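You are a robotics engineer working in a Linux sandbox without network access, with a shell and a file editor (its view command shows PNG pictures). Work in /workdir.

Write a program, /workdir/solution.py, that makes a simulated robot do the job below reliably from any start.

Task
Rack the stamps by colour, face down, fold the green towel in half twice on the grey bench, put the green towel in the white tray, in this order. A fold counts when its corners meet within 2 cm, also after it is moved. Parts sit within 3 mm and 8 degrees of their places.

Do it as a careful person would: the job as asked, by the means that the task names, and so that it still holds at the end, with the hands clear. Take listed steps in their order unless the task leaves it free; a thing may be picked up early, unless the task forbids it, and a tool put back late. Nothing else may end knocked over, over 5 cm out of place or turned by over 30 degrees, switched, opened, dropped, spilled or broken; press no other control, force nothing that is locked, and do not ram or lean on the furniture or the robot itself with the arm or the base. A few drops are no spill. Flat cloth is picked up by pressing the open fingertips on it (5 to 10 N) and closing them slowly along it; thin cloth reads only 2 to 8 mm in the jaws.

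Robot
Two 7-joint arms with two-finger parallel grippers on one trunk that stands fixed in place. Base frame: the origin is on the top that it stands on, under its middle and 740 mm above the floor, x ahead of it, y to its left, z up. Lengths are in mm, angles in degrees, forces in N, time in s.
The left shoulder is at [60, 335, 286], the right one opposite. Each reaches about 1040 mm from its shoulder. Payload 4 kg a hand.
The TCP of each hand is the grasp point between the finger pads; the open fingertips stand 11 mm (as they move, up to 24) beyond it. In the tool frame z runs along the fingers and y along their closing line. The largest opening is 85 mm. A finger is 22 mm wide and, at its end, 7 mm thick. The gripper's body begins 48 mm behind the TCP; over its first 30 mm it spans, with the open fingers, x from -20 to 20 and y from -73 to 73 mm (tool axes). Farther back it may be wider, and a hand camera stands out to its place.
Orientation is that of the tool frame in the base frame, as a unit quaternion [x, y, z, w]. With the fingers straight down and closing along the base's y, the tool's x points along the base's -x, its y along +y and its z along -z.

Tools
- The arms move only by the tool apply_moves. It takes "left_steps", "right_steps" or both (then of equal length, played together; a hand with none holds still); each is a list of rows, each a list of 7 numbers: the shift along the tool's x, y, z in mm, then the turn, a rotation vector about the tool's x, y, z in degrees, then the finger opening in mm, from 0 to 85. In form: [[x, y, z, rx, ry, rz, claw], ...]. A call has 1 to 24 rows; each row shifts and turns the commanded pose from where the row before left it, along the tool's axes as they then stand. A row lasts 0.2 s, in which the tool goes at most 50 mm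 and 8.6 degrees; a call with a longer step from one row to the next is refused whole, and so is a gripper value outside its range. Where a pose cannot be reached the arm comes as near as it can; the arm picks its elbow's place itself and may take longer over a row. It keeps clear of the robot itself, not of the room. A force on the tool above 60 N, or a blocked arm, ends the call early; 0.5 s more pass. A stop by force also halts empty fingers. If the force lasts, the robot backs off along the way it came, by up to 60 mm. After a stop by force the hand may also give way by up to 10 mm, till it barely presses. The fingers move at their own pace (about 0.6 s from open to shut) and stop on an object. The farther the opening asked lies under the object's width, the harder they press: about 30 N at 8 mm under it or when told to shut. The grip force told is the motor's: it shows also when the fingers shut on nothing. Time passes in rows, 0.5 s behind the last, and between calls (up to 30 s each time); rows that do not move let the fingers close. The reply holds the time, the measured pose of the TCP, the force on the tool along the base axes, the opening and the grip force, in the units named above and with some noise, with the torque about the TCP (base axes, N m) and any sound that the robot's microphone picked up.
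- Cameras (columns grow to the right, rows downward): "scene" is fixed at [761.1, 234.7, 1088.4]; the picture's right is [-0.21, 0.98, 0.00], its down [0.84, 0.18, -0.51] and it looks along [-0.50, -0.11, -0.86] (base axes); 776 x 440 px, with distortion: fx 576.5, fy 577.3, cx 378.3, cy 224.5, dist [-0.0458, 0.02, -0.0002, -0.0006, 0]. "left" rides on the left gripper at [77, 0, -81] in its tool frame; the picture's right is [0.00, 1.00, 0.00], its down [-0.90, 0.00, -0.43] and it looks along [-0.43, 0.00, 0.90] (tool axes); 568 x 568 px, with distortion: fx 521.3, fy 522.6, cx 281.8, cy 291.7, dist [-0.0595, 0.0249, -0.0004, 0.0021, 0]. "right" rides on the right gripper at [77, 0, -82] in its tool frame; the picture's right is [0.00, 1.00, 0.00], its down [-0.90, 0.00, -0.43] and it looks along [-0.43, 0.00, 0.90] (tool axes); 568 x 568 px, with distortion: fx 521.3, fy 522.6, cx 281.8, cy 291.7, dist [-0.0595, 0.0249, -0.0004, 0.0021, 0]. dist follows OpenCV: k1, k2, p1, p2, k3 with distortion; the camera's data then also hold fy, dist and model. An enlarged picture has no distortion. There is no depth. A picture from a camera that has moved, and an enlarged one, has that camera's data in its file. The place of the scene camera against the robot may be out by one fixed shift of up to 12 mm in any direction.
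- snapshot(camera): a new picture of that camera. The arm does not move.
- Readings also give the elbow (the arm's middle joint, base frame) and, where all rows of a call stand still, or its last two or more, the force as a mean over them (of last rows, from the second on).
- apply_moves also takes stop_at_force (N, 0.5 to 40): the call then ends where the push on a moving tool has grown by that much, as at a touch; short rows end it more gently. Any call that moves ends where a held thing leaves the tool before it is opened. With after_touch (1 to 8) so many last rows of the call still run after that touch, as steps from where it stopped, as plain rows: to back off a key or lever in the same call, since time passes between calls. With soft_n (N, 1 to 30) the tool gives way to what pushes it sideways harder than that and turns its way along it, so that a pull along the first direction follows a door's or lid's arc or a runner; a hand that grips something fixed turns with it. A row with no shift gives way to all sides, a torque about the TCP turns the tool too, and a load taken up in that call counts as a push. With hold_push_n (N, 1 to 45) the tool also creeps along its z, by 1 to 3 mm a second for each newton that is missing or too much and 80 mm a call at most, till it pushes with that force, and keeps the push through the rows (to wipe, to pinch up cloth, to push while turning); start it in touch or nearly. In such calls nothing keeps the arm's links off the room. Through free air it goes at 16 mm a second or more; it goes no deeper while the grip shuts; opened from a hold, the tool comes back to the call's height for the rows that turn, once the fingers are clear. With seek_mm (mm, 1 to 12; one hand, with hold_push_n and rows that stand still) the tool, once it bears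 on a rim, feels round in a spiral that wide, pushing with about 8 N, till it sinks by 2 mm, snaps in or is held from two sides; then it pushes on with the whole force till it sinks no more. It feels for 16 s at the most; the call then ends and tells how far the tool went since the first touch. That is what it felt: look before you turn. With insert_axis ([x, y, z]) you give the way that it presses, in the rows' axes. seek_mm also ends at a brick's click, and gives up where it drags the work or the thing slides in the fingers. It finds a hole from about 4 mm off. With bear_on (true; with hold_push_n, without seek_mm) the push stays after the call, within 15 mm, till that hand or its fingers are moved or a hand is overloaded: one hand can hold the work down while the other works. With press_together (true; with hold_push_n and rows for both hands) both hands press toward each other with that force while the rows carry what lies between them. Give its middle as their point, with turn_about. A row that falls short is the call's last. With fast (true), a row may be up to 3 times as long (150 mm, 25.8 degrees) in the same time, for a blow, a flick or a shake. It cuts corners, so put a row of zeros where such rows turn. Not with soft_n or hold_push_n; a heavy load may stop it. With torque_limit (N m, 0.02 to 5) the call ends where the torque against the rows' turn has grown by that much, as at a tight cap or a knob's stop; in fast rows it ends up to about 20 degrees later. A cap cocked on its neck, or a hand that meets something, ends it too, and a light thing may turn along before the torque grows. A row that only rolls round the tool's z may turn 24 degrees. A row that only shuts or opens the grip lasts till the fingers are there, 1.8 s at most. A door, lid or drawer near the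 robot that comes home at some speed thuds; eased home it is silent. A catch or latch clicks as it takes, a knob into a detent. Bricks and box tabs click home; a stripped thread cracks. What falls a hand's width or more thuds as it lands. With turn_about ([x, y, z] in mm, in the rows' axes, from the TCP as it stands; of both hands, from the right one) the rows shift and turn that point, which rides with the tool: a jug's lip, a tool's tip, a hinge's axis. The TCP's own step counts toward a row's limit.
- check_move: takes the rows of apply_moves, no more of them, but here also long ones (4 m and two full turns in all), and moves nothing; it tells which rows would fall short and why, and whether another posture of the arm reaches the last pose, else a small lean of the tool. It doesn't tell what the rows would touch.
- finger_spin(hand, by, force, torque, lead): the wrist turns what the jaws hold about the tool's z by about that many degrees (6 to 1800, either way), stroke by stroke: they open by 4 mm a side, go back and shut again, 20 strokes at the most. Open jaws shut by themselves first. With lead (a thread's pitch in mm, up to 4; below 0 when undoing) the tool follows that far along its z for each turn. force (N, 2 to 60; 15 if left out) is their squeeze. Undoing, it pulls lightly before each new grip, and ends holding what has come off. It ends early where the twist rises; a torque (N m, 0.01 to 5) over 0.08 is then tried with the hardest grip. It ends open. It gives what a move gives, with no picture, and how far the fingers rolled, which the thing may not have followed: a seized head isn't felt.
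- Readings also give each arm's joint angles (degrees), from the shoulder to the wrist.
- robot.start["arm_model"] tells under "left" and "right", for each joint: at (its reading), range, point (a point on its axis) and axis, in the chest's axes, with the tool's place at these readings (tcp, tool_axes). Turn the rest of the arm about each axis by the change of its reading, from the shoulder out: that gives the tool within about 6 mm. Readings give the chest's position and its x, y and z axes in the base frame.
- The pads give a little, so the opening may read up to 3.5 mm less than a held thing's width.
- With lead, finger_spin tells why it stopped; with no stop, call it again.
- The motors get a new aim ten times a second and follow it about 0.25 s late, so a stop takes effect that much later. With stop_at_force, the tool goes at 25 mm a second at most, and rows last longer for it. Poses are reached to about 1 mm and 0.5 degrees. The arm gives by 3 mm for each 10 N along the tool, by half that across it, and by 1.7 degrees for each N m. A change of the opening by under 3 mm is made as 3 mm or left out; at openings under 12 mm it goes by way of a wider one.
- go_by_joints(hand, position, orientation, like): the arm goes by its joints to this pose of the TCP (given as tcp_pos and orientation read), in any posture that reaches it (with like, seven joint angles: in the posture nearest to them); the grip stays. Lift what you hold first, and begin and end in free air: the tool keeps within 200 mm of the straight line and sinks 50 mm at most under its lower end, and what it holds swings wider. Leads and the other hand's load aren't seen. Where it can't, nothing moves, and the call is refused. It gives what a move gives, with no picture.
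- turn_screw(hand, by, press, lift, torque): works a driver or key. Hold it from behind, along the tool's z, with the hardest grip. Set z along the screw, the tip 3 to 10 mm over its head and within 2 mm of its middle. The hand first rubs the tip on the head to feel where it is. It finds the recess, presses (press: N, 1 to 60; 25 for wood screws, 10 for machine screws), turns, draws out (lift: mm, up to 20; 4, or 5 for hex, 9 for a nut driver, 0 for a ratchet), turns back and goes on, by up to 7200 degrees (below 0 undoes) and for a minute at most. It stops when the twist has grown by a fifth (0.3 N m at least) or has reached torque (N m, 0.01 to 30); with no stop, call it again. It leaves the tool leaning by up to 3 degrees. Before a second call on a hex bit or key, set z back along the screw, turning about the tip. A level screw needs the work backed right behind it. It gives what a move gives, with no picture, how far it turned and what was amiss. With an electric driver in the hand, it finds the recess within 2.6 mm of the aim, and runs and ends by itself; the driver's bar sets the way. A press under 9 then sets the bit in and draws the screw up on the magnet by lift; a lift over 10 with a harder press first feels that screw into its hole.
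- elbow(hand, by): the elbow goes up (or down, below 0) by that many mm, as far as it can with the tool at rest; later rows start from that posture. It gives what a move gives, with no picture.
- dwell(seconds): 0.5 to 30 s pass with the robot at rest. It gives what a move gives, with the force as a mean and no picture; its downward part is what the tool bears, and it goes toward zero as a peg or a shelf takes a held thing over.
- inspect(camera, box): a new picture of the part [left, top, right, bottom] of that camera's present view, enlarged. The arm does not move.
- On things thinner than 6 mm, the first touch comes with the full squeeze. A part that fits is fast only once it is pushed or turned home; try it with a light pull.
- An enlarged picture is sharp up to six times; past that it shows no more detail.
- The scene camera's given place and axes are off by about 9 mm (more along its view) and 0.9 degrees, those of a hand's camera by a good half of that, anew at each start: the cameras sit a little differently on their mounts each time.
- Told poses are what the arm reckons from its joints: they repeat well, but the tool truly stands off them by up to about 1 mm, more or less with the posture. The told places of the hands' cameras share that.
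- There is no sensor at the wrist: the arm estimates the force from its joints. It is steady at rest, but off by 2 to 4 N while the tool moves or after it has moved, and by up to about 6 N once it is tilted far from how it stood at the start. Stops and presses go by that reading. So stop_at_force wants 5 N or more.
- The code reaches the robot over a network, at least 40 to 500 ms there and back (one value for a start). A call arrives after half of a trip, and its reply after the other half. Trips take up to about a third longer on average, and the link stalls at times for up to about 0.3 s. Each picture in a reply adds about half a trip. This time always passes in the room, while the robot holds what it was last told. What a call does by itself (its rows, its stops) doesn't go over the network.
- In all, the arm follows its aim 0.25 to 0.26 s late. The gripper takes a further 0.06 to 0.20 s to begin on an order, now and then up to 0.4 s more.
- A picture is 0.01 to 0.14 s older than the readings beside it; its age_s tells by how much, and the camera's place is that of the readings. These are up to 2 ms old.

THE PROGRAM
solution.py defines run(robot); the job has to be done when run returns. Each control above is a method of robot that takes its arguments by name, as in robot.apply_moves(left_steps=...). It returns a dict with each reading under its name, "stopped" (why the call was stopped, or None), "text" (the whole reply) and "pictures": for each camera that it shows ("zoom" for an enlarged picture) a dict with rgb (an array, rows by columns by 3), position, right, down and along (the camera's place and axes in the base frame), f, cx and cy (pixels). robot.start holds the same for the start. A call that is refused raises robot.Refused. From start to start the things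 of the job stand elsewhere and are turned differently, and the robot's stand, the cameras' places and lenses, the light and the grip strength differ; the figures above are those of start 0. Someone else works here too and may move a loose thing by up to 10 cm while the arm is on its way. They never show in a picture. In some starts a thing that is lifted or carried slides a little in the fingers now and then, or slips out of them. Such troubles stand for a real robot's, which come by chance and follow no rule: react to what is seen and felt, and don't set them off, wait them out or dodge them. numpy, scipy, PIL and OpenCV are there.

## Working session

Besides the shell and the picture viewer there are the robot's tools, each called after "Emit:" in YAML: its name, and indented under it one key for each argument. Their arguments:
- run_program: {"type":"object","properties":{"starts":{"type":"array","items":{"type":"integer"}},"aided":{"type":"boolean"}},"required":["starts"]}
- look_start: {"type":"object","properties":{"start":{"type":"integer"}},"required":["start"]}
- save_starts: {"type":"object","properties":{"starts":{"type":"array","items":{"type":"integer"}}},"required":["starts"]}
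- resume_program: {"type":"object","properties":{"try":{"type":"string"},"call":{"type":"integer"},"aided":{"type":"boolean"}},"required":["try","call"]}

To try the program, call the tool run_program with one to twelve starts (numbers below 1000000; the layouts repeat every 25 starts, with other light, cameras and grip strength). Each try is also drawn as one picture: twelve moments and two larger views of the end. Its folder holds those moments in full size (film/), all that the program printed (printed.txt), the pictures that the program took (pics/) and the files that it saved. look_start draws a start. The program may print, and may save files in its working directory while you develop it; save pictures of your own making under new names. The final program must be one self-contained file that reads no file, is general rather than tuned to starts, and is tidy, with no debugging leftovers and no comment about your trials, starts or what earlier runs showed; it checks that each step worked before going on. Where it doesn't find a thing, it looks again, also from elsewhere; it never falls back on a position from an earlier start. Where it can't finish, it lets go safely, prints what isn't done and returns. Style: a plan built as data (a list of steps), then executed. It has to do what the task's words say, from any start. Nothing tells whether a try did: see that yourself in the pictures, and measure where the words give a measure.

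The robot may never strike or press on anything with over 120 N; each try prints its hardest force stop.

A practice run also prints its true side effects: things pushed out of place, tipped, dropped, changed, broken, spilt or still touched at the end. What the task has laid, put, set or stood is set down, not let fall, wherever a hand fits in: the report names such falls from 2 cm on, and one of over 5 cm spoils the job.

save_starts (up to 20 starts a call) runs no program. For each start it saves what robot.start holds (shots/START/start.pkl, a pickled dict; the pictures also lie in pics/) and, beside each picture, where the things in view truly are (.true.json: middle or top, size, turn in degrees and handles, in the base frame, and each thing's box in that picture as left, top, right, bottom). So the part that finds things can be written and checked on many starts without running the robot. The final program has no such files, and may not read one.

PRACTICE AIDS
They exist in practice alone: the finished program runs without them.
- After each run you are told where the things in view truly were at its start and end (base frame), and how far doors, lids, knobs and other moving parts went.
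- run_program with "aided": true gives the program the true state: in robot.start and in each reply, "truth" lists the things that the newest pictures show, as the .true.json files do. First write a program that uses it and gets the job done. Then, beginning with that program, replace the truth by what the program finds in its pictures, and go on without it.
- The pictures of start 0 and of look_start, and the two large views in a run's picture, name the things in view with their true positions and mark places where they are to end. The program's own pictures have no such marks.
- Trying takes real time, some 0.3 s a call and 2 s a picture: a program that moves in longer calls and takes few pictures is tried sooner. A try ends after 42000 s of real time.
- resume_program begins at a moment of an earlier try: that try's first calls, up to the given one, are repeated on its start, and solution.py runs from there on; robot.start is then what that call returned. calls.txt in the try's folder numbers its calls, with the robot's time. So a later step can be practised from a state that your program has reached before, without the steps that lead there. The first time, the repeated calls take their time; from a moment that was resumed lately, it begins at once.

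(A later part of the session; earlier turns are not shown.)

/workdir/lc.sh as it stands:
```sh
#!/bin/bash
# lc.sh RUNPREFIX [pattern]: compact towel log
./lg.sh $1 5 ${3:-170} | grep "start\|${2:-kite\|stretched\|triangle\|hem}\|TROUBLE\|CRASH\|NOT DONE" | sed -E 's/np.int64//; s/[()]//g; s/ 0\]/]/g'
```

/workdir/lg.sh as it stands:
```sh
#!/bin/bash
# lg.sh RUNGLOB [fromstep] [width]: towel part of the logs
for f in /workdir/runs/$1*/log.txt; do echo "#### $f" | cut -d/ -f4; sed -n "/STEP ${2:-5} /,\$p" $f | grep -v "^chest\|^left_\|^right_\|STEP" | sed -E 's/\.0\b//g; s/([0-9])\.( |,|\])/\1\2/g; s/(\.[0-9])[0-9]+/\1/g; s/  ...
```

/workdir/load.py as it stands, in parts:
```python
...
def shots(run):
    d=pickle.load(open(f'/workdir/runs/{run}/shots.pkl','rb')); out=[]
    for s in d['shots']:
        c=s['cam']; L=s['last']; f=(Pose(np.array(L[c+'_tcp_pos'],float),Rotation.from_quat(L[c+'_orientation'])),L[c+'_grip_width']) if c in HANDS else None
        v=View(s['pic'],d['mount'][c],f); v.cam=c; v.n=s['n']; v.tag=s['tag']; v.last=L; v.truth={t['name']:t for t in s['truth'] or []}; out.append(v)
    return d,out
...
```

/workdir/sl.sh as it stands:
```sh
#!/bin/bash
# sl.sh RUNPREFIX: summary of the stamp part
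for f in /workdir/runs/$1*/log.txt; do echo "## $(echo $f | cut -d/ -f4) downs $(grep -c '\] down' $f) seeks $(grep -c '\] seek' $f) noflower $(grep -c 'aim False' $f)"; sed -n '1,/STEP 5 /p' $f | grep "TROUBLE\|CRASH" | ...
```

Emit:
run_program:
  starts: [124,125,127,128,129,132,134,137,138,140,144,147]
  aided: true

```text
start 124: the program ran to its end; ended at 1531 s after 759 calls; force stops 0; side effects: none; picture: runs/040_start124/film.png
truly, at the start (base frame, mm): red clay stamp middle [366.0, -119.0, 25.0], turned 41.0 degrees; orange clay stamp middle [272.0, -146.0, 25.0], turned 2.0 degrees; yellow clay stamp middle [309.0, -306.0, 25.0], turned -81.0 degrees; green clay stamp middle [302.0, -3.0, 25.0], turned 46.0 degrees; blue clay stamp middle [300.0, -52.0, 25.0], turned -25.0 degrees; purple clay stamp middle [295.0, -198.0, 25.0], turned 75.0 degrees; pink clay stamp middle [418.0, -270.0, 25.0], turned -2.0 degrees; white clay stamp middle [274.0, -262.0, 25.0], turned 127.0 degrees; black clay stamp middle [377.0, 13.0, 25.0], turned 84.0 degrees; green towel middle [166.0, 172.0, 19.0], its own corners [[289.0, 213.0, 3.0], [189.0, 203.0, 1.0], [58.0, 254.0, 13.0], [126.0, 107.0, 1.0]], 24% lying open; towel tray top [250.0, 510.0, 4.0], turned 90.0 degrees
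truly, at the end (base frame, mm): red clay stamp middle [96.0, -214.0, 33.0], turned 161.0 degrees; orange clay stamp middle [96.0, -170.0, 33.0], turned 1.0 degrees; yellow clay stamp middle [97.0, -126.0, 33.0], turned -80.0 degrees; green clay stamp middle [140.0, -213.0, 33.0], turned 61.0 degrees; blue clay stamp middle [140.0, -171.0, 33.0], turned -25.0 degrees; purple clay stamp middle [140.0, -126.0, 33.0], turned 75.0 degrees; pink clay stamp middle [184.0, -213.0, 33.0], turned -91.0 degrees; white clay stamp middle [184.0, -170.0, 33.0], turned 127.0 degrees; black clay stamp middle [185.0, -126.0, 33.0], turned 84.0 degrees; green towel middle [234.0, 20.0, 11.0], its own corners [[202.0, -47.0, 2.0], [294.0, 206.0, 1.0], [355.0, 56.0, 10.0], [214.0, -106.0, 4.0]], 34% lying open; grey bench top [100.0, 150.0, 0.0], turned 90.0 degrees; towel tray top [250.0, 510.0, 4.0], turned 90.0 degrees; white tray middle [250.0, 510.0, 15.0], turned 90.0 degrees
take the towel by a short side: stopped in row 4 (right hand): the arm was blocked (upper arm on something outside); the commanded pose is now the measured one
take the towel by a short side: the towel's short side does not come free
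take the towel by a short side: the towel's short side does not lie free
take the towel by a short side: no free corner of the towel is to be seen
fold the towel in half again: the towel's corners do not meet
take the towel's flat side: the towel does not lie flat
take the towel's flat side: the towel does not lie flat

start 125: the program ran to its end; ended at 1297 s after 692 calls; force stops 0; side effects: none; picture: runs/040_start125/film.png
truly, at the start (base frame, mm): red clay stamp middle [395.0, -86.0, 25.0], turned 113.0 degrees; orange clay stamp middle [279.0, -161.0, 25.0], turned 35.0 degrees; yellow clay stamp middle [425.0, -265.0, 25.0], turned 19.0 degrees; green clay stamp middle [268.0, -88.0, 25.0], turned 104.0 degrees; blue clay stamp middle [289.0, -46.0, 25.0], turned -169.0 degrees; purple clay stamp middle [270.0, -237.0, 25.0], turned -82.0 degrees; pink clay stamp middle [353.0, -228.0, 25.0], turned -128.0 degrees; white clay stamp middle [188.0, -277.0, 25.0], turned -42.0 degrees; black clay stamp middle [217.0, 8.0, 25.0], turned 40.0 degrees; green towel middle [178.0, 152.0, 19.0], its own corners [[239.0, 262.0, 1.0], [172.0, 189.0, 1.0], [37.0, 133.0, 14.0], [115.0, 54.0, 1.0]], 22% lying open; grey bench top [100.0, 150.0, 0.0], turned 90.0 degrees; towel tray top [250.0, 510.0, 4.0], turned 90.0 degrees; white tray middle [250.0, 510.0, 15.0], turned 90.0 degrees
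truly, at the end (base frame, mm): red clay stamp middle [95.0, -214.0, 33.0], turned 68.0 degrees; orange clay stamp middle [96.0, -171.0, 33.0], turned 35.0 degrees; yellow clay stamp middle [97.0, -126.0, 33.0], turned 34.0 degrees; green clay stamp middle [139.0, -214.0, 33.0], turned 134.0 degrees; blue clay stamp middle [140.0, -170.0, 33.0], turned -169.0 degrees; purple clay stamp middle [139.0, -126.0, 33.0], turned -81.0 degrees; pink clay stamp middle [184.0, -215.0, 33.0], turned -128.0 degrees; white clay stamp middle [183.0, -170.0, 33.0], turned -41.0 degrees; black clay stamp middle [184.0, -126.0, 33.0], turned 129.0 degrees; green towel middle [282.0, -5.0, 14.0], its own corners [[242.0, 151.0, 8.0], [326.0, 30.0, 1.0], [346.0, -136.0, 1.0], [333.0, -19.0, 1.0]], 31% lying open; grey bench top [100.0, 150.0, 0.0], turned 90.0 degrees; towel tray top [250.0, 510.0, 4.0], turned 90.0 degrees; white tray middle [250.0, 510.0, 15.0], turned 90.0 degrees
fold the towel in half again: the towel's corners do not meet
take the opposite corner: the towel does not trail out
take the towel by a short side: the towel's short side does not lie free
take the towel's flat side: the left hand did not get to [129. 212. 134.]
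take the towel by a short side: the towel's short side does not lie free
take the towel by a short side: the towel's short side does not lie free
take the opposite corner: stopped in row 7 (right hand): the arm was blocked (upper arm on something outside); the commanded pose is now the measured one

start 127: the program ran to its end; ended at 875 s after 442 calls; force stops 0; side effects: none; picture: runs/040_start127/film.png
truly, at the start (base frame, mm): red clay stamp middle [369.0, -4.0, 25.0], turned -71.0 degrees; orange clay stamp middle [207.0, -250.0, 25.0], turned -179.0 degrees; yellow clay stamp middle [292.0, -328.0, 25.0], turned 81.0 degrees; green clay stamp middle [294.0, -66.0, 25.0], turned 174.0 degrees; blue clay stamp middle [223.0, -165.0, 25.0], turned 61.0 degrees; purple clay stamp middle [262.0, -270.0, 25.0], turned 137.0 degrees; pink clay stamp middle [315.0, -395.0, 25.0], turned 68.0 degrees; white clay stamp middle [346.0, -260.0, 25.0], turned -18.0 degrees; black clay stamp middle [242.0, -42.0, 25.0], turned -14.0 degrees; green towel middle [132.0, 188.0, 20.0], its own corners [[221.0, 278.0, 1.0], [135.0, 227.0, 1.0], [-5.0, 208.0, 1.0], [129.0, 86.0, 1.0]], 26% lying open; towel tray top [250.0, 510.0, 4.0], turned 90.0 degrees
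truly, at the end (base frame, mm): red clay stamp middle [96.0, -214.0, 33.0], turned -131.0 degrees; orange clay stamp middle [96.0, -171.0, 33.0], turned -164.0 degrees; yellow clay stamp middle [96.0, -125.0, 33.0], turned 96.0 degrees; green clay stamp middle [139.0, -214.0, 33.0], turned -65.0 degrees; blue clay stamp middle [141.0, -170.0, 33.0], turned 61.0 degrees; purple clay stamp middle [141.0, -126.0, 33.0], turned 122.0 degrees; pink clay stamp middle [184.0, -215.0, 33.0], turned -52.0 degrees; white clay stamp middle [185.0, -170.0, 33.0], turned -48.0 degrees; black clay stamp middle [184.0, -126.0, 33.0], turned 1.0 degrees; green towel middle [248.0, 515.0, 8.0], its own corners [[149.0, 449.0, 5.0], [161.0, 443.0, 12.0], [156.0, 440.0, 12.0], [156.0, 446.0, 6.0]], 26% lying open; grey bench top [100.0, 150.0, 0.0], turned 90.0 degrees; towel tray top [250.0, 510.0, 4.0], turned 90.0 degrees; white tray middle [250.0, 510.0, 15.0], turned 90.0 degrees

start 128: the program ran to its end; ended at 905 s after 429 calls; force stops 0; side effects: none; picture: runs/040_start128/film.png
truly, at the start (base frame, mm): red clay stamp middle [371.0, -33.0, 25.0], turned -100.0 degrees; orange clay stamp middle [188.0, -270.0, 25.0], turned -143.0 degrees; yellow clay stamp middle [309.0, -105.0, 25.0], turned -118.0 degrees; green clay stamp middle [246.0, 41.0, 25.0], turned -135.0 degrees; blue clay stamp middle [248.0, -111.0, 25.0], turned 21.0 degrees; purple clay stamp middle [346.0, -204.0, 25.0], turned 56.0 degrees; pink clay stamp middle [338.0, -391.0, 25.0], turned 59.0 degrees; white clay stamp middle [240.0, -380.0, 25.0], turned -108.0 degrees; black clay stamp middle [242.0, -228.0, 25.0], turned -169.0 degrees; green towel middle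 [134.0, 170.0, 21.0], its own corners [[207.0, 275.0, 1.0], [110.0, 201.0, 2.0], [-6.0, 146.0, 15.0], [120.0, 37.0, 1.0]], 25% lying open; towel tray top [250.0, 510.0, 4.0], turned 90.0 degrees
truly, at the end (base frame, mm): red clay stamp middle [95.0, -214.0, 33.0], turned -143.0 degrees; orange clay stamp middle [96.0, -169.0, 33.0], turned -129.0 degrees; yellow clay stamp middle [96.0, -126.0, 33.0], turned -133.0 degrees; green clay stamp middle [139.0, -213.0, 33.0], turned -20.0 degrees; blue clay stamp middle [140.0, -171.0, 33.0], turned 35.0 degrees; purple clay stamp middle [140.0, -126.0, 33.0], turned 56.0 degrees; pink clay stamp middle [184.0, -213.0, 33.0], turned -61.0 degrees; white clay stamp middle [183.0, -171.0, 33.0], turned 146.0 degrees; black clay stamp middle [184.0, -126.0, 33.0], turned -169.0 degrees; green towel middle [244.0, 522.0, 8.0], its own corners [[149.0, 461.0, 5.0], [153.0, 455.0, 14.0], [152.0, 448.0, 13.0], [147.0, 457.0, 7.0]], 27% lying open; grey bench top [100.0, 150.0, 0.0], turned 90.0 degrees; towel tray top [250.0, 510.0, 4.0], turned 90.0 degrees; white tray middle [250.0, 510.0, 15.0], turned 90.0 degrees

start 129: the program ran to its end; ended at 717 s after 443 calls; force stops 0; side effects: none; picture: runs/040_start129/film.png
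truly, at the start (base frame, mm): red clay stamp middle [376.0, 11.0, 25.0], turned 13.0 degrees; orange clay stamp middle [278.0, -166.0, 25.0], turned 81.0 degrees; yellow clay stamp middle [414.0, -240.0, 25.0], turned -143.0 degrees; green clay stamp middle [301.0, -48.0, 25.0], turned -25.0 degrees; blue clay stamp middle [180.0, -37.0, 25.0], turned -168.0 degrees; purple clay stamp middle [266.0, -259.0, 25.0], turned -41.0 degrees; pink clay stamp middle [355.0, -328.0, 25.0], turned 160.0 degrees; white clay stamp middle [366.0, -237.0, 25.0], turned 83.0 degrees; black clay stamp middle [362.0, -69.0, 25.0], turned 8.0 degrees; green towel middle [213.0, 193.0, 18.0], its own corners [[280.0, 289.0, 1.0], [213.0, 219.0, 1.0], [74.0, 160.0, 1.0], [266.0, 92.0, 1.0]], 24% lying open; towel tray top [250.0, 510.0, 4.0], turned 90.0 degrees
truly, at the end (base frame, mm): red clay stamp middle [96.0, -214.0, 33.0], turned -48.0 degrees; orange clay stamp middle [96.0, -170.0, 33.0], turned 81.0 degrees; yellow clay stamp middle [95.0, -126.0, 33.0], turned -143.0 degrees; green clay stamp middle [139.0, -214.0, 33.0], turned 80.0 degrees; blue clay stamp middle [140.0, -171.0, 33.0], turned -152.0 degrees; purple clay stamp middle [140.0, -126.0, 33.0], turned -56.0 degrees; pink clay stamp middle [184.0, -215.0, 33.0], turned 54.0 degrees; white clay stamp middle [184.0, -169.0, 33.0], turned 99.0 degrees; black clay stamp middle [183.0, -126.0, 33.0], turned 8.0 degrees; green towel middle [250.0, 516.0, 8.0], its own corners [[155.0, 447.0, 7.0], [161.0, 444.0, 16.0], [159.0, 440.0, 9.0], [160.0, 441.0, 7.0]], 27% lying open; grey bench top [100.0, 150.0, 0.0], turned 90.0 degrees; towel tray top [250.0, 510.0, 4.0], turned 90.0 degrees; white tray middle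 [250.0, 510.0, 15.0], turned 90.0 degrees

start 132: the program ran to its end; ended at 957 s after 507 calls; force stops 0; side effects: none; picture: runs/040_start132/film.png
truly, at the start (base frame, mm): red clay stamp middle [385.0, -158.0, 25.0], turned -11.0 degrees; orange clay stamp middle [305.0, -275.0, 25.0], turned 25.0 degrees; yellow clay stamp middle [352.0, -202.0, 25.0], turned 179.0 degrees; green clay stamp middle [277.0, 1.0, 25.0], turned -112.0 degrees; blue clay stamp middle [264.0, -126.0, 25.0], turned -81.0 degrees; purple clay stamp middle [222.0, -287.0, 25.0], turned 157.0 degrees; pink clay stamp middle [432.0, -317.0, 25.0], turned 180.0 degrees; white clay stamp middle [364.0, -313.0, 25.0], turned -45.0 degrees; black clay stamp middle [399.0, -104.0, 25.0], turned 91.0 degrees; green towel middle [218.0, 164.0, 20.0], its own corners [[330.0, 208.0, 1.0], [238.0, 188.0, 1.0], [93.0, 228.0, 1.0], [229.0, 60.0, 1.0]], 25% lying open; grey bench top [100.0, 150.0, 0.0], turned 90.0 degrees; towel tray top [250.0, 510.0, 4.0], turned 90.0 degrees
truly, at the end (base frame, mm): red clay stamp middle [96.0, -213.0, 33.0], turned -26.0 degrees; orange clay stamp middle [97.0, -169.0, 33.0], turned 39.0 degrees; yellow clay stamp middle [96.0, -126.0, 33.0], turned 179.0 degrees; green clay stamp middle [140.0, -213.0, 33.0], turned 8.0 degrees; blue clay stamp middle [140.0, -169.0, 33.0], turned -81.0 degrees; purple clay stamp middle [141.0, -126.0, 33.0], turned 143.0 degrees; pink clay stamp middle [184.0, -213.0, 33.0], turned 60.0 degrees; white clay stamp middle [183.0, -170.0, 33.0], turned -14.0 degrees; black clay stamp middle [185.0, -126.0, 33.0], turned 1.0 degrees; green towel middle [252.0, 515.0, 8.0], its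 own corners [[161.0, 443.0, 10.0], [164.0, 437.0, 11.0], [159.0, 449.0, 11.0], [159.0, 444.0, 5.0]], 26% lying open; grey bench top [100.0, 150.0, 0.0], turned 90.0 degrees; towel tray top [250.0, 510.0, 4.0], turned 90.0 degrees; white tray middle [250.0, 510.0, 15.0], turned 90.0 degrees
take the towel by a short side: the towel's short side does not lie free

start 134: the program ran to its end; ended at 1389 s after 746 calls; force stops 0; side effects: none; picture: runs/040_start134/film.png
truly, at the start (base frame, mm): red clay stamp middle [332.0, 25.0, 25.0], turned 160.0 degrees; orange clay stamp middle [249.0, -235.0, 25.0], turned -136.0 degrees; yellow clay stamp middle [356.0, -112.0, 25.0], turned -110.0 degrees; green clay stamp middle [218.0, -13.0, 25.0], turned 124.0 degrees; blue clay stamp middle [248.0, -94.0, 25.0], turned 84.0 degrees; purple clay stamp middle [294.0, -176.0, 25.0], turned -26.0 degrees; pink clay stamp middle [411.0, -188.0, 25.0], turned 112.0 degrees; white clay stamp middle [240.0, -182.0, 25.0], turned 115.0 degrees; black clay stamp middle [361.0, 83.0, 25.0], turned 168.0 degrees; green towel middle [166.0, 168.0, 19.0], its own corners [[277.0, 230.0, 1.0], [161.0, 210.0, 2.0], [15.0, 207.0, 1.0], [135.0, 27.0, 1.0]], 35% lying open; grey bench top [100.0, 150.0, 0.0], turned 90.0 degrees; towel tray top [250.0, 510.0, 4.0], turned 90.0 degrees; white tray middle [250.0, 510.0, 15.0], turned 90.0 degrees
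truly, at the end (base frame, mm): red clay stamp middle [96.0, -213.0, 33.0], turned 96.0 degrees; orange clay stamp middle [96.0, -170.0, 33.0], turned -136.0 degrees; yellow clay stamp middle [96.0, -125.0, 33.0], turned -109.0 degrees; green clay stamp middle [140.0, -213.0, 33.0], turned -130.0 degrees; blue clay stamp middle [140.0, -169.0, 33.0], turned 100.0 degrees; purple clay stamp middle [141.0, -126.0, 33.0], turned -42.0 degrees; pink clay stamp middle [184.0, -213.0, 33.0], turned 112.0 degrees; white clay stamp middle [184.0, -170.0, 33.0], turned 115.0 degrees; black clay stamp middle [184.0, -126.0, 33.0], turned -102.0 degrees; green towel middle [263.0, 23.0, 7.0], its own corners [[207.0, -73.0, 13.0], [285.0, 185.0, 16.0], [413.0, 124.0, 1.0], [326.0, -139.0, 4.0]], 54% lying open; grey bench top [100.0, 150.0, 0.0], turned 90.0 degrees; towel tray top [250.0, 510.0, 4.0], turned 90.0 degrees; white tray middle [250.0, 510.0, 15.0], turned 90.0 degrees
take the towel's flat side: the towel does not lie flat
take the towel by a short side: the towel's short side does not lie free
take the towel's flat side: the towel did not slide to the bench's edge
take the towel by a short side: the towel's short side does not lie free
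take the towel's flat side: the towel does not lie flat
take the opposite corner: the towel does not trail out
take the towel's flat side: the left hand did not get to [136. 202. 134.]

start 137: the program ran to its end; ended at 852 s after 462 calls; force stops 0; side effects: none; picture: runs/040_start137/film.png
truly, at the start (base frame, mm): red clay stamp middle [382.0, -82.0, 25.0], turned -93.0 degrees; orange clay stamp middle [306.0, -110.0, 25.0], turned -127.0 degrees; yellow clay stamp middle [387.0, -182.0, 25.0], turned -127.0 degrees; green clay stamp middle [255.0, -56.0, 25.0], turned 97.0 degrees; blue clay stamp middle [270.0, -207.0, 25.0], turned 76.0 degrees; purple clay stamp middle [234.0, -294.0, 25.0], turned -47.0 degrees; pink clay stamp middle [344.0, -248.0, 25.0], turned 112.0 degrees; white clay stamp middle [327.0, -166.0, 25.0], turned -27.0 degrees; black clay stamp middle [231.0, -127.0, 25.0], turned -55.0 degrees; green towel middle [197.0, 190.0, 22.0], its own corners [[298.0, 252.0, 1.0], [200.0, 219.0, 1.0], [59.0, 237.0, 1.0], [157.0, 43.0, 1.0]], 28% lying open; grey bench top [100.0, 150.0, 0.0], turned 90.0 degrees; towel tray top [250.0, 510.0, 4.0], turned 90.0 degrees
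truly, at the end (base frame, mm): red clay stamp middle [96.0, -214.0, 33.0], turned -137.0 degrees; orange clay stamp middle [96.0, -170.0, 33.0], turned -112.0 degrees; yellow clay stamp middle [96.0, -126.0, 33.0], turned -127.0 degrees; green clay stamp middle [140.0, -214.0, 33.0], turned -165.0 degrees; blue clay stamp middle [140.0, -170.0, 33.0], turned 76.0 degrees; purple clay stamp middle [140.0, -127.0, 33.0], turned -47.0 degrees; pink clay stamp middle [184.0, -214.0, 33.0], turned 97.0 degrees; white clay stamp middle [184.0, -170.0, 33.0], turned -28.0 degrees; black clay stamp middle [184.0, -126.0, 33.0], turned -56.0 degrees; green towel middle [246.0, 516.0, 8.0], its own corners [[149.0, 450.0, 5.0], [156.0, 451.0, 19.0], [153.0, 444.0, 11.0], [150.0, 449.0, 7.0]], 26% lying open; grey bench top [100.0, 150.0, 0.0], turned 90.0 degrees; towel tray top [250.0, 510.0, 4.0], turned 90.0 degrees; white tray middle [250.0, 510.0, 15.0], turned 90.0 degrees

start 138: the program ran to its end; ended at 259 s after 159 calls; force stops 0; side effects: st orange is still touched; picture: runs/040_start138/film.png
truly, at the start (base frame, mm): red clay stamp middle [337.0, -38.0, 25.0], turned -29.0 degrees; orange clay stamp middle [75.0, -256.0, 25.0], turned -54.0 degrees; yellow clay stamp middle [268.0, -307.0, 25.0], turned 21.0 degrees; green clay stamp middle [229.0, -112.0, 25.0], turned -45.0 degrees; blue clay stamp middle [226.0, -226.0, 25.0], turned 64.0 degrees; purple clay stamp middle [323.0, -157.0, 25.0], turned 66.0 degrees; pink clay stamp middle [367.0, -250.0, 25.0], turned 57.0 degrees; white clay stamp middle [240.0, -163.0, 25.0], turned 125.0 degrees; black clay stamp middle [240.0, 18.0, 25.0], turned -5.0 degrees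; green towel middle [179.0, 124.0, 20.0], its own corners [[291.0, 185.0, 1.0], [193.0, 157.0, 1.0], [12.0, 123.0, 1.0], [120.0, 16.0, 1.0]], 27% lying open; grey bench top [100.0, 150.0, 0.0], turned 90.0 degrees; towel tray top [250.0, 510.0, 4.0], turned 90.0 degrees
truly, at the end (base frame, mm): red clay stamp middle [337.0, -38.0, 25.0], turned -29.0 degrees; orange clay stamp middle [63.0, -266.0, 111.0], turned 136.0 degrees; yellow clay stamp middle [268.0, -307.0, 25.0], turned 21.0 degrees; green clay stamp middle [140.0, -214.0, 33.0], turned 51.0 degrees; blue clay stamp middle [140.0, -170.0, 33.0], turned 78.0 degrees; purple clay stamp middle [323.0, -157.0, 25.0], turned 66.0 degrees; pink clay stamp middle [367.0, -250.0, 25.0], turned 57.0 degrees; white clay stamp middle [184.0, -170.0, 33.0], turned 125.0 degrees; black clay stamp middle [240.0, 18.0, 25.0], turned -5.0 degrees; green towel middle [179.0, 124.0, 20.0], its own corners [[291.0, 185.0, 1.0], [193.0, 157.0, 1.0], [12.0, 123.0, 1.0], [120.0, 16.0, 1.0]], 27% lying open; grey bench top [100.0, 150.0, 0.0], turned 90.0 degrees; towel tray top [250.0, 510.0, 4.0], turned 90.0 degrees
rack the stamps by colour, face down: the orange stamp does not go into its hole
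while letting go: the left hand did not get to [  71. -263.  138.]

start 140: the program ran to its end; ended at 810 s after 458 calls; force stops 0; side effects: none; picture: runs/040_start140/film.png
truly, at the start (base frame, mm): red clay stamp middle [283.0, -9.0, 25.0], turned -23.0 degrees; orange clay stamp middle [226.0, -230.0, 25.0], turned 119.0 degrees; yellow clay stamp middle [268.0, -311.0, 25.0], turned 6.0 degrees; green clay stamp middle [243.0, -69.0, 25.0], turned 113.0 degrees; blue clay stamp middle [218.0, -139.0, 25.0], turned -168.0 degrees; purple clay stamp middle [359.0, -152.0, 25.0], turned 55.0 degrees; pink clay stamp middle [409.0, -131.0, 25.0], turned 70.0 degrees; white clay stamp middle [407.0, -176.0, 25.0], turned -153.0 degrees; black clay stamp middle [325.0, -48.0, 25.0], turned 3.0 degrees; green towel middle [161.0, 199.0, 23.0], its own corners [[286.0, 245.0, 6.0], [169.0, 243.0, 1.0], [57.0, 271.0, 5.0], [109.0, 70.0, 1.0]], 26% lying open; towel tray top [250.0, 510.0, 4.0], turned 90.0 degrees
truly, at the end (base frame, mm): red clay stamp middle [96.0, -214.0, 33.0], turned 37.0 degrees; orange clay stamp middle [96.0, -171.0, 33.0], turned 134.0 degrees; yellow clay stamp middle [97.0, -126.0, 33.0], turned -10.0 degrees; green clay stamp middle [141.0, -214.0, 33.0], turned -143.0 degrees; blue clay stamp middle [141.0, -170.0, 33.0], turned -171.0 degrees; purple clay stamp middle [141.0, -125.0, 33.0], turned 55.0 degrees; pink clay stamp middle [184.0, -214.0, 33.0], turned 71.0 degrees; white clay stamp middle [184.0, -170.0, 33.0], turned -152.0 degrees; black clay stamp middle [184.0, -127.0, 33.0], turned 18.0 degrees; green towel middle [249.0, 518.0, 8.0], its own corners [[152.0, 452.0, 5.0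], [157.0, 453.0, 15.0], [157.0, 442.0, 7.0], [153.0, 447.0, 7.0]], 26% lying open; grey bench top [100.0, 150.0, 0.0], turned 90.0 degrees; towel tray top [250.0, 510.0, 4.0], turned 90.0 degrees; white tray middle [250.0, 510.0, 15.0], turned 90.0 degrees

start 144: the program ran to its end; ended at 947 s after 450 calls; force stops 0; side effects: none; picture: runs/040_start144/film.png
truly, at the start (base frame, mm): red clay stamp middle [283.0, 29.0, 25.0], turned 32.0 degrees; orange clay stamp middle [161.0, -307.0, 25.0], turned 65.0 degrees; yellow clay stamp middle [325.0, -60.0, 25.0], turned 92.0 degrees; green clay stamp middle [265.0, -22.0, 25.0], turned 91.0 degrees; blue clay stamp middle [228.0, -160.0, 25.0], turned -40.0 degrees; purple clay stamp middle [391.0, -76.0, 25.0], turned 120.0 degrees; pink clay stamp middle [401.0, -144.0, 25.0], turned 8.0 degrees; white clay stamp middle [377.0, -251.0, 25.0], turned -52.0 degrees; black clay stamp middle [380.0, -30.0, 25.0], turned 19.0 degrees; green towel middle [198.0, 180.0, 18.0], its own corners [[293.0, 256.0, 1.0], [191.0, 213.0, 1.0], [45.0, 202.0, 7.0], [142.0, 63.0, 1.0]], 24% lying open; towel tray top [250.0, 510.0, 4.0], turned 90.0 degrees; white tray middle [250.0, 510.0, 15.0], turned 90.0 degrees
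truly, at the end (base frame, mm): red clay stamp middle [96.0, -214.0, 33.0], turned 76.0 degrees; orange clay stamp middle [96.0, -170.0, 33.0], turned 65.0 degrees; yellow clay stamp middle [96.0, -126.0, 33.0], turned 76.0 degrees; green clay stamp middle [140.0, -214.0, 33.0], turned -164.0 degrees; blue clay stamp middle [140.0, -171.0, 33.0], turned -40.0 degrees; purple clay stamp middle [140.0, -126.0, 33.0], turned 30.0 degrees; pink clay stamp middle [184.0, -213.0, 33.0], turned 8.0 degrees; white clay stamp middle [184.0, -171.0, 33.0], turned -38.0 degrees; black clay stamp middle [185.0, -126.0, 33.0], turned -71.0 degrees; green towel middle [245.0, 516.0, 8.0], its own corners [[148.0, 452.0, 5.0], [156.0, 447.0, 10.0], [152.0, 445.0, 7.0], [149.0, 450.0, 6.0]], 25% lying open; grey bench top [100.0, 150.0, 0.0], turned 90.0 degrees; towel tray top [250.0, 510.0, 4.0], turned 90.0 degrees; white tray middle [250.0, 510.0, 15.0], turned 90.0 degrees

start 147: the program ran to its end; ended at 754 s after 444 calls; force stops 0; side effects: none; picture: runs/040_start147/film.png
truly, at the start (base frame, mm): red clay stamp middle [392.0, -22.0, 25.0], turned -122.0 degrees; orange clay stamp middle [311.0, -103.0, 25.0], turned 100.0 degrees; yellow clay stamp middle [399.0, -126.0, 25.0], turned -128.0 degrees; green clay stamp middle [267.0, -31.0, 25.0], turned -154.0 degrees; blue clay stamp middle [230.0, -119.0, 25.0], turned 37.0 degrees; purple clay stamp middle [333.0, -192.0, 25.0], turned 126.0 degrees; pink clay stamp middle [383.0, -203.0, 25.0], turned -155.0 degrees; white clay stamp middle [386.0, -246.0, 25.0], turned -172.0 degrees; black clay stamp middle [366.0, 53.0, 25.0], turned 178.0 degrees; green towel middle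 [169.0, 193.0, 20.0], its own corners [[220.0, 310.0, 2.0], [157.0, 240.0, 1.0], [21.0, 177.0, 1.0], [184.0, 107.0, 1.0]], 25% lying open; towel tray top [250.0, 510.0, 4.0], turned 90.0 degrees; white tray middle [250.0, 510.0, 15.0], turned 90.0 degrees
truly, at the end (base frame, mm): red clay stamp middle [96.0, -214.0, 33.0], turned 178.0 degrees; orange clay stamp middle [96.0, -170.0, 33.0], turned 115.0 degrees; yellow clay stamp middle [96.0, -127.0, 33.0], turned -128.0 degrees; green clay stamp middle [140.0, -213.0, 33.0], turned -49.0 degrees; blue clay stamp middle [140.0, -170.0, 33.0], turned 37.0 degrees; purple clay stamp middle [140.0, -126.0, 33.0], turned 111.0 degrees; pink clay stamp middle [185.0, -214.0, 33.0], turned -140.0 degrees; white clay stamp middle [184.0, -170.0, 33.0], turned -171.0 degrees; black clay stamp middle [184.0, -125.0, 33.0], turned 178.0 degrees; green towel middle [245.0, 520.0, 8.0], its own corners [[147.0, 461.0, 5.0], [160.0, 452.0, 20.0], [153.0, 447.0, 8.0], [147.0, 457.0, 6.0]], 26% lying open; grey bench top [100.0, 150.0, 0.0], turned 90.0 degrees; towel tray top [250.0, 510.0, 4.0], turned 90.0 degrees; white tray middle [250.0, 510.0, 15.0], turned 90.0 degrees
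```

```bash
cd /workdir; cp -r src src_good3; tail -32 runs/040_start138/log.txt | cut -c1-200; grep -h "sight\|slipped" runs/040*/log.txt | grep -B1 slipped | grep -v "^--" | cut -c1-100 | head -40; ./sl.sh 040
```

```text
[75 127.2s 171] aim [0.1  0.12] 0.85
[85 140.7s 184]   [stop] stopped in row 16 (left hand): the force on the tool changed by as much as was asked; the commanded pose now l
[85 140.7s 184] down [  0.23  -0.22 -22.01]
[87 143.2s 186] == blue stamp
[87 143.2s 186] grip (63.925, 0, 135, 150)
[95 151.8s 194] gripped 22.0 [-0.92 -0.69 54.91] [134.72  -0.11   0.04] [-1.25  1.3 ]
[100 157.7s 203] sight [0.45 1.09] 1
[100 157.7s 203] aim [0.01 0.43] 0.86
[104 165.4s 210]   [stop] stopped in row 16 (left hand): the force on the tool changed by as much as was asked; the commanded pose now l
[104 165.4s 210] down [  0.26   0.23 -21.91]
[106 168.0s 212] == green stamp
[106 168.0s 212] grip (62.475, -10, 135, 240)
[114 176.8s 220] gripped 22.0 [ 7.01  0.59 55.22] [135.47   7.11   6.77] [-0.24  3.1 ]
[119 185.2s 229] sight [1.57 1.63] 0
[119 185.2s 229] aim [-0.64 -0.07] 0.96
[123 191.7s 235]   [stop] stopped in row 8 (left hand): the force on the tool changed by as much as was asked; the commanded pose now li
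[123 191.7s 235] down [ 0.39  0.02 -1.43]
[126 193.9s 238] sight [1.51 0.77] 1
[126 193.9s 238] aim [-0.76  0.11] 0.99
[136 207.4s 252]   [stop] stopped in row 16 (left hand): the force on the tool changed by as much as was asked; the commanded pose now l
[136 207.4s 252] down [ -0.4    0.14 -22.13]
[138 209.8s 255] == orange stamp
[138 209.8s 255] grip ((7.6490258411721825), -30, 240, 15)
[146 218.2s 263] gripped 22.0 [23.14  0.11 52.03] [-123.69  -25.77   16.16] [-0.34 67.54]
[153 234.7s 281] sight [ -1.6  -65.81] 0
[153 234.7s 281] slipped [19.72  6.58 27.73]
[153 234.7s 281] TROUBLE rack the stamps by colour, face down the orange stamp does not go into its hole
[153 234.7s 281]   [ease] left 125 126 [  71. -263.  138.] [ 69.  42.   0. 117.  65. -47. 158.]
[159 258.6s 308] [  74.3 -250.5  136.3] [75.4, 37.4, 6.3, 115.0, -102.4, 39.0, 125.7] 
[159 258.6s 308] TROUBLE2 the left hand did not get to [  71. -263.  138.]
[159 258.6s 308] STEP 1 rack the stamps by colour, face down
[159 258.6s 308] CRASH r step in execute(plan, (Trouble, robot.Refused), at)[:1]: log("NOT DONE", step.aim)                ~~~~~~~^^^^^^^^^^^^^^^^^^^^^^^^^^^^^^^^^^^^  File "solution.py", line 1504, i
[83 156.5s 193] sight [7.1 4.7] 0
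[83 156.5s 193] slipped [-0.11 -2.51 -0.47]
[55 115.1s 147] sight [-5.01 -2.5 ] 0
[55 115.1s 147] slipped [ 0.03  1.3  -0.26]
[100 187.8s 216] sight [-2.22 -1.31] 0
[100 187.8s 216] slipped [0.03 0.67 0.08]
[164 302.2s 326] sight [2.38 3.33] 1
[164 302.2s 326] slipped [-0.03 -0.85 -1.23]
[230 424.6s 437] sight [2.9  3.46] 0
[230 424.6s 437] slipped [-0.02 -0.84 -1.18]
[220 310.7s 350] sight [-2.98 -2.04] 0
[220 310.7s 350] slipped [0.04 0.9  0.28]
[246 343.6s 382] sight [-4.55 -4.37] 1
[246 343.6s 382] slipped [0.22 2.51 1.06]
[169 268.9s 301] sight [2.72 1.77] 0
[169 268.9s 301] slipped [-0.14 -1.5  -0.23]
[213 331.8s 361] sight [2.59 2.03] 0
[213 331.8s 361] slipped [-0.07 -1.15 -0.39]
[83 132.7s 168] sight [-2.31 -1.76] 0
[83 132.7s 168] slipped [0.03 0.74 0.31]
[151 217.8s 254] sight [-7.23 -4.31] 1
[151 217.8s 254] slipped [0.05 1.89 0.03]
[202 284.1s 322] sight [0.05 3.45] 0
[202 284.1s 322] slipped [-0.02 -0.42 -2.26]
[239 331.4s 371] sight [6.35 4.07] 0
[239 331.4s 371] slipped [-0.29 -3.28 -0.53]
[153 234.7s 281] sight [ -1.6  -65.81] 0
[153 234.7s 281] slipped [19.72  6.58 27.73]
[56 103.0s 128] sight [2.2  2.15] 1
[56 103.0s 128] slipped [-0.03 -0.76 -0.56]
[102 169.1s 192] sight [3.61 3.47] 0
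[102 169.1s 192] slipped [-0.03 -1.06 -0.9 ]
[210 325.8s 350] sight [-2.75 -2.13] 0
[210 325.8s 350] slipped [0.03 0.87 0.39]
[255 393.4s 410] sight [2.61 1.69] 0
[255 393.4s 410] slipped [-0.02 -0.67 -0.11]
[107 209.5s 243] sight [2.28 2.06] 0
[107 209.5s 243] slipped [-0.02 -0.69 -0.46]
[219 409.0s 428] sight [-2.95 -2.59] 0
[219 409.0s 428] slipped [0.07 1.28 0.58]
## 040_start124 downs 9 seeks 0 noflower 0
## 040_start125 downs 9 seeks 0 noflower 0
## 040_start127 downs 9 seeks 0 noflower 0
## 040_start128 downs 9 seeks 0 noflower 0
## 040_start129 downs 10 seeks 0 noflower 0
## 040_start132 downs 9 seeks 0 noflower 0
## 040_start134 downs 11 seeks 0 noflower 0
## 040_start137 downs 9 seeks 0 noflower 0
## 040_start138 downs 4 seeks 0 noflower 0
[153 234.7s 281] TROUBLE rack the stamps by colour, face down the orange stamp does not go into its hole
[159 258.6s 308] TROUBLE2 the left hand did not get to [  71. -263.  138.]
[159 258.6s 308] CRASH r step in execute(plan, (Trouble, robot.Refused), at)[:1]: log("NOT DONE", step.aim)                ~~~~~~~^^^^^^^^^^^^^^^^^^^^^^^^^^^^^^^^^^^^  File "solution.py", line 1504, i
## 040_start140 downs 11 seeks 0 noflower 0
## 040_start144 downs 9 seeks 0 noflower 0
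## 040_start147 downs 10 seeks 0 noflower 0
```

```bash
cd /workdir && for s in 124 125 134; do ./lc.sh 040_start$s "kite\|stretched\|triangle\|hem\|fold \|ends" 190 | sed -E 's/(stretched [0-9]+ [0-9]+).*/\1/; s/TROUBLE take the towel.{0,15}side/TROUBLE/'; done
```

```text
040_start124
304 kite [323 169] 443.6 96.3 8.3 T[[303,-285,25],[270,-48,4],[323,170,1],[297,-59,1]]
314 stretched 407 428
325 triangle right [428 0] 246.5 T[[228,-153,20],[428,1,1],[186,303,9],[401,113,2]]
326 TROUBLE stopped in row 4 right hand: the arm was blocked upper arm on something outside; the commanded pose is now the measured one
359 kite [219 111] 396.6 101.9 12.9 T[[354,-110,9],[292,-286,1],[367,-7,1],[276,91,1]]
369 stretched 372 428
380 triangle left [373 201] 180.3 T[[414,4,1],[221,-139,9],[375,202,1],[217,255,1]]
390 stretched 165 172
390 TROUBLE the towel's short side does not come free
421 kite [290 80] 357.1 104.4 21.4 T[[304,-304,25],[325,-136,1],[400,-25,6],[335,13,1]]
431 stretched 331 387
442 triangle left [313 188] 125.5 T[[237,-117,3],[359,-8,1],[315,188,1],[199,195,1]]
442 TROUBLE the towel's short side does not lie free
473 kite [274 149] 427.7 48.0 71.5 T[[278,150,11],[222,64,1],[303,-279,25],[393,-72,1]]
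483 stretched 399 429
488 TROUBLE no free corner of the towel is to be seen
520 kite [384 162] 443.0 93.7 8.4 T[[235,11,1],[382,163,5],[303,-72,11],[308,-297,33]]
531 stretched 407 429
542 triangle left [426 144] 254.2 T[[429,145,3],[221,306,25],[433,8,9],[213,-163,12]]
551 stretched 238 237
567 hem [0.3, [373, -115,], [398, 178,], 5, [94.8, 99.9]] T[[312,-74,2],[310,186,3],[399,177,10],[376,-115,1]]
587 ends {'left': [448.3, 136.3, 0 ], 'right': [155.1, 138.6, 0 ]} 293.1 T[[156,137,1],[449,137,1],[441,20,148],[153,19,143]]
595 fold [[300.1 299.7] [194.5 191.1]] [295.4 196.1 ] 102 T[[157,139,2],[450,139,1],[443,139,3],[150,133,6]]
612 ends {'left': [175.4, 137.9, 0 ], 'right': [173.9, -53.5, 0 ]} 191.5 T[[179,142,1],[266,133,119],[266,135,113],[173,136,5]]
622 fold [[152.6 150.6] [209.0 197.7]] [149.9 192.8] 99 T[[176,140,1],[168,134,15],[168,133,13],[169,136,4]]
622 TROUBLE fold the towel in half again the towel's corners do not meet
641 kite [237 15] 297.4 75.7 28.9 T[[236,17,10],[324,-174,1],[341,-173,1],[276,29,4]]
651 stretched 267 338
662 triangle right [454 59] 275.9 T[[191,230,16],[342,-12,1],[334,-214,1],[476,15,-50]]
682 stretched 242 241
694 hem [1.2, [288, -88,], [309, 219,], 12, [70.3, 91.8]] T[[240,132,1],[168,-89,1],[170,-28,14],[279,211,1]]
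694 TROUBLE the towel does not lie flat
713 kite [337 18] 295.3 103.3 61.1 T[[327,-208,1],[343,-37,1],[338,19,1],[272,-135,1]]
723 stretched 258 341
734 triangle right [447 91] 292.4 T[[333,-179,4],[448,91,1],[207,235,13],[349,30,1]]
743 stretched 266 265
758 hem [2, [285, -102,], [291, 206,], 30, [74.0, 71.9]] T[[202,-47,2],[294,206,1],[355,56,10],[214,-106,4]]
758 TROUBLE the towel does not lie flat
040_start125
294 kite [200 116] 405.0 102.8 11.6 T[[337,73,1],[230,98,1],[347,-162,1],[306,-307,1]]
304 stretched 372 430
315 triangle left [395 170] 215.6 T[[395,171,1],[208,286,1],[400,-12,1],[245,-149,6]]
325 stretched 195 199
339 hem [0.8, [369, -115,], [426, 171,], 13, [94.1, 96.4]] T[[287,-67,3],[259,196,6],[426,173,1],[369,-115,1]]
359 ends {'left': [447.2, 137.2, 0 ], 'right': [158.4, 139.0, 0 ]} 288.7 T[[159,140,1],[449,137,1],[447,18,143],[156,21,139]]
370 fold [[289.8 298.9 ] [193.2 194.4]] [293.6 194.9] 102 T[[159,140,1],[449,138,1],[452,132,6],[158,134,3]]
387 ends {'left': [176.3, 144.8, 0 ], 'right': [167.8 , -49.4, 0 ]} 194.4 T[[177,145,1],[265,134,116],[264,127,117],[177,140,3]]
397 fold [[149.6 154.5] [211.4 192.6]] [147.1 193.8] 101 T[[174,146,1],[166,143,14],[160,139,5],[173,141,3]]
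397 TROUBLE fold the towel in half again the towel's corners do not meet
417 TROUBLE take the opposite corner the towel does not trail out
442 kite [218 101] 387.1 99.9 29.7 T[[260,-214,1],[375,-218,1],[219,101,1],[310,63,1]]
452 stretched 355 399
463 triangle right [405 218] 392.6 T[[356,-172,1],[303,-90,16],[205,268,5],[405,221,1]]
463 TROUBLE the towel's short side does not lie free
496 kite [333 192] 467.0 91.9 11.0 T[[301,-302,25],[263,-79,1],[334,194,1],[269,17,1]]
506 stretched 420 428
517 triangle left [442 140] 269.7 T[[220,-169,13],[412,14,15],[214,307,26],[442,141,1]]
536 stretched 240 240
551 hem [0.8, [187, -102,], [170, 187,], 11, [112.3, 94.0]] T[[399,-97,5],[367,180,15],[267,196,3],[295,-91,10]]
553 TROUBLE the left hand did not get to [129 212 134]
577 kite [258 44] 325.7 98.1 36.6 T[[260,46,6],[353,-138,1],[324,-180,1],[254,8,12]]
586 stretched 291 360
597 triangle right [329 -16] 141.7 T[[211,199,1],[317,-1,1],[330,-75,2],[197,151,23]]
597 TROUBLE the towel's short side does not lie free
624 kite [269 37] 316.0 139.0 67.6 T[[278,-136,1],[284,25,15],[268,-7,16],[322,-173,5]]
633 kite [240 36] 317.8 140.1 72.4 T[[268,-136,1],[259,24,16],[252,-14,5],[340,-177,20]]
641 kite [241 37] 316.1 141.3 79.3 T[[280,-119,1],[260,26,17],[260,-7,6],[320,-151,13]]
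650 stretched 283 357
661 triangle right [354 -107] 131.6 T[[375,6,4],[142,125,15],[425,85,1],[322,-54,1]]
661 TROUBLE the towel's short side does not lie free
686 TROUBLE take the opposite corner stopped in row 7 right hand: the arm was blocked upper arm on something outside; the commanded pose is now the measured one
040_start134
312 kite [335 156] 431.9 94.7 8.3 T[[319,-296,15],[300,-68,1],[335,157,1],[225,-9,1]]
321 stretched 395 429
332 triangle right [438 14] 261.5 T[[235,-164,8],[438,14,2],[191,302,10],[336,127,2]]
351 stretched 235 235
364 hem [2, [149, -50,], [379, 139,], 30, [96.3, 64.4]] T[[263,-74,6],[263,196,4],[379,141,1],[277,-75,2]]
364 TROUBLE the towel does not lie flat
383 kite [359 65] 343.4 129.8 42.0 T[[310,-87,1],[368,50,1],[342,-14,1],[305,-216,1]]
392 kite [352 65] 342.8 134.0 47.5 T[[312,-85,1],[362,50,1],[305,7,1],[300,-198,1]]
400 kite [363 71] 350.8 102.8 12.5 T[[303,-92,1],[362,72,1],[360,-28,2],[300,-199,1]]
410 stretched 314 391
421 triangle right [361 -101] 136.9 T[[342,28,2],[204,175,13],[452,20,2],[269,-157,23]]
421 TROUBLE the towel's short side does not lie free
449 kite [374 180] 460.7 106.4 14.3 T[[373,181,1],[294,0,1],[302,-300,25],[276,-61,1]]
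458 stretched 419 428
469 triangle left [431 133] 263.8 T[[211,310,20],[421,124,8],[220,-172,2],[427,7,1]]
478 stretched 243 243
493 hem [0.5, [400, -97,], [388, 190,], 4, [85.6, 105.8]] T[[301,174,3],[266,-72,4],[399,-97,7],[387,193,1]]
523 TROUBLE the towel did not slide to the bench's edge
545 kite [353 33] 311.6 86.1 36.5 T[[269,-139,21],[338,-13,5],[351,34,1],[258,-132,1]]
554 stretched 275 349
565 triangle right [358 -57] 141.4 T[[358,-57,4],[202,164,22],[150,215,10],[285,15,1]]
565 TROUBLE the towel's short side does not lie free
596 kite [267 194] 470.3 73.4 31.7 T[[309,-298,40],[366,-93,1],[267,193,14],[347,-1,5]]
606 stretched 419 429
617 triangle left [425 147] 251.5 T[[216,-167,24],[424,11,9],[221,296,40],[422,145,17]]
637 stretched 231 233
650 hem [1.3, [371, -85,], [311, 174,], 19, [77.3, 71.1]] T[[371,-85,3],[265,160,8],[313,174,12],[274,-66,8]]
650 TROUBLE the towel does not lie flat
669 TROUBLE take the opposite corner the towel does not trail out
696 kite [189 75] 370.1 89.2 31.3 T[[327,-263,4],[279,-26,7],[191,77,12],[351,-117,3]]
705 stretched 339 412
716 triangle right [431 9] 250.7 T[[203,-90,1],[414,2,17],[166,188,4],[319,42,1]]
726 stretched 230 234
742 hem [0.7, [190, -122,], [177, 178,], 8, [109.8, 102.2]] T[[207,-73,13],[285,185,16],[413,124,1],[326,-139,4]]
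744 TROUBLE the left hand did not get to [136 202 134]
```

```bash
cd /workdir && grep -h -B5 "was blocked" runs/040_start12[45]/log.txt | grep -v TROUBLE | cut -c1-170; grep CRASH runs/040_start138/log.txt | cut -c380-; ./lg.sh 040_start134 5 170 | sed -n '/^493 hem/,/^523 TROUBLE/p' | grep -v "ease\|elbow"; python3 - <<'EOF'
import pickle,glob,numpy as np,collections
R=[]
for f in sorted(glob.glob('/workdir/runs/040*/shots.pkl')):
    for s in pickle.load(open(f,'rb'))['shots']:
        L=s['last']; R.append((L['right_elbow'][1],f[-13:-10],s['n'],s['tag'],np.round(L['right_elbow']).tolist(),np.round(L['right_tcp_pos']).tolist(),np.round(L['right_joint angles']).astype(int).tolist()))
seen=collections.Counter()
for r in sorted(R):
    k=(r[3],tuple(np.round(np.array(r[5])/80)))
    if seen[k]<1 and r[0]<-270: print(*r[1:])
    seen[k]+=1
EOF
```

```text
[316 527.3s 734] hold [2.3, 2.1]
[319 528.6s 746]   top left [382.  93.   0.] False 0.450070451887993
[319 528.6s 746]   top right [408. -23.   0.] False 12.53889821081339
[325 538.9s 789] triangle right [428.   0.   0.] 246.5825710707986 T[[228,-153,20],[428,1,1],[186,303,9],[401,113,2]]
[325 538.9s 789]   lean [214, 269, 272, 155, 230, 149, 107, 122, -347]
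[326 542.4s 802]   [stop] stopped in row 4 (right hand): the arm was blocked (upper arm on something outside); the commanded pose is now
--
[678 1263.9s 2814] pinch right [425. 100.   0.] -141.3736080009714 100.96789589749841 14.812437353293632 0 T[[382,19,4],[142,125,15],[424,101,1],[341,-47,1]]
[680 1267.4s 2817]   level [ 0.11  0.01 -0.25] [-0.7 -0.8  4.4] [0.15, -0.14, -0.09]
[681 1271.3s 2827]   shut [ 0.27 -0.31 -0.01] [-1.9 -1.  11.9] [1.07 0.85 1.96] 3.2
[682 1272.5s 2831] STEP 6 take the opposite corner
[684 1279.8s 2851] hold [2.9]
[686 1287.4s 2872]   [stop] stopped in row 7 (right hand): the arm was blocked (upper arm on something outside); the commanded pose is now
a not in ("arms", "robot", "reading")} for k, o in owners(plan).items()})))                                 ~~~~~~~~~~~~~^^^^^^^^^^^^^^^^^^^^^^^^^^^^^^^^^^^^^^^^^^^^^^^^^^^^^^^^^^^^^^^^^^^^^^^^^^^^^^^^^^^^^^^^^^^^^^^^^^^^^^^^^^^^^^^^^^^_pickle.PicklingError: Can't pickle <class '<run_path>.Hold'>: import of module '<run_path>' failed
493 hem [(0.5), ([400, -97, 0]), ([388, 190, 0]), np.int64(4), [85.6, 105.8]] T[[301,174,3],[266,-72,4],[399,-97,7],[387,193,1]]
496 press [((2.4), (0.4)), ((3), (0.2))]
497 pressed [((1.7), (6.7)), ((2), (7.8))]
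502 slid {'left': ([457.8, 175.6, 0 ]), 'right': ([465.3, -116.3, 0 ])} T[[376,162,3],[331,-84,4],[464,-113,5],[461,177,-6]]
503 press [((3.2), (1.1)), ((2.8), (-3.6))]
504 pressed [((1.8), (8.9)), ((1.9), (6.4))]
509 slid {'left': ([453.1, 179.3, 0 ]), 'right': ([465.9, -116.7 , 0 ])} T[[383,163,3],[332,-83,4],[465,-114,5],[462,176,-12]]
510 press [((2.9), (2.8)), ((3.1), (-1.6))]
511 pressed [((1.7), (9.9)), ((2), (8))]
516 slid {'left': ([451.2 , 180.4, 0 ]), 'right': ([466.3, -115.3, 0 ])} T[[394,164,3],[334,-80,4],[467,-114,2],[454,170,-28]]
517 press [((3.1), (1.1)), ((2.7), (-1.1))]
518 pressed [((1.9), (7.8)), ((2.2), (8.1))]
523 slid {'left': ([458.4, 179.2, 0 ]), 'right': ([464.9, -115.7 , 0 ])} T[[407,166,3],[336,-76,4],[466,-116,-4],[455,171,-37]]
523 TROUBLE take the towel's flat side the towel did not slide to the bench's edge
134 720 7 [345.0, -375.0, 592.0] [237.0, -144.0, 40.0] [-8, 44, -31, 132, -14, 26, 81]
128 308 7 [338.0, -360.0, 600.0] [238.0, -148.0, 41.0] [-5, 42, -26, 132, -21, 28, 88]
125 624 6 [275.0, -349.0, 647.0] [312.0, -276.0, 49.0] [-3, 31, -18, 131, 14, 30, 65]
128 400 12 [268.0, -337.0, 652.0] [520.0, -210.0, 204.0] [0, 30, -23, 89, 12, 64, 19]
128 421 13 [268.0, -337.0, 652.0] [520.0, -210.0, 204.0] [0, 30, -23, 89, 12, 64, 19]
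134 8 0 [99.0, -328.0, 705.0] [610.0, -180.0, 615.0] [11, 5, -5, 64, 1, 60, 89]
134 27 1 [99.0, -328.0, 705.0] [610.0, -180.0, 615.0] [11, 5, -5, 64, 1, 60, 89]
124 265 2 [99.0, -328.0, 705.0] [610.0, -180.0, 615.0] [11, 5, -5, 64, 1, 60, 89]
124 268 3 [99.0, -328.0, 705.0] [610.0, -180.0, 615.0] [11, 5, -5, 64, 1, 60, 89]
134 738 9 [197.0, -314.0, 683.0] [337.0, 26.0, 323.0] [9, 20, -36, 89, -14, 69, 81]
128 331 9 [211.0, -308.0, 678.0] [278.0, -39.0, 324.0] [11, 22, -37, 87, -10, 88, 120]
129 415 12 [255.0, -300.0, 657.0] [521.0, -210.0, 206.0] [10, 28, -6, 89, 4, 63, 27]
129 436 13 [255.0, -300.0, 657.0] [521.0, -211.0, 206.0] [10, 28, -6, 89, 4, 63, 27]
125 315 7 [193.0, -295.0, 684.0] [359.0, 36.0, 273.0] [17, 19, -24, 97, -19, 56, 75]
134 742 9 [195.0, -295.0, 683.0] [289.0, -54.0, 324.0] [17, 20, -24, 87, -13, 90, 127]
132 411 9 [186.0, -293.0, 686.0] [272.0, -43.0, 324.0] [19, 18, -24, 88, -14, 89, 124]
```

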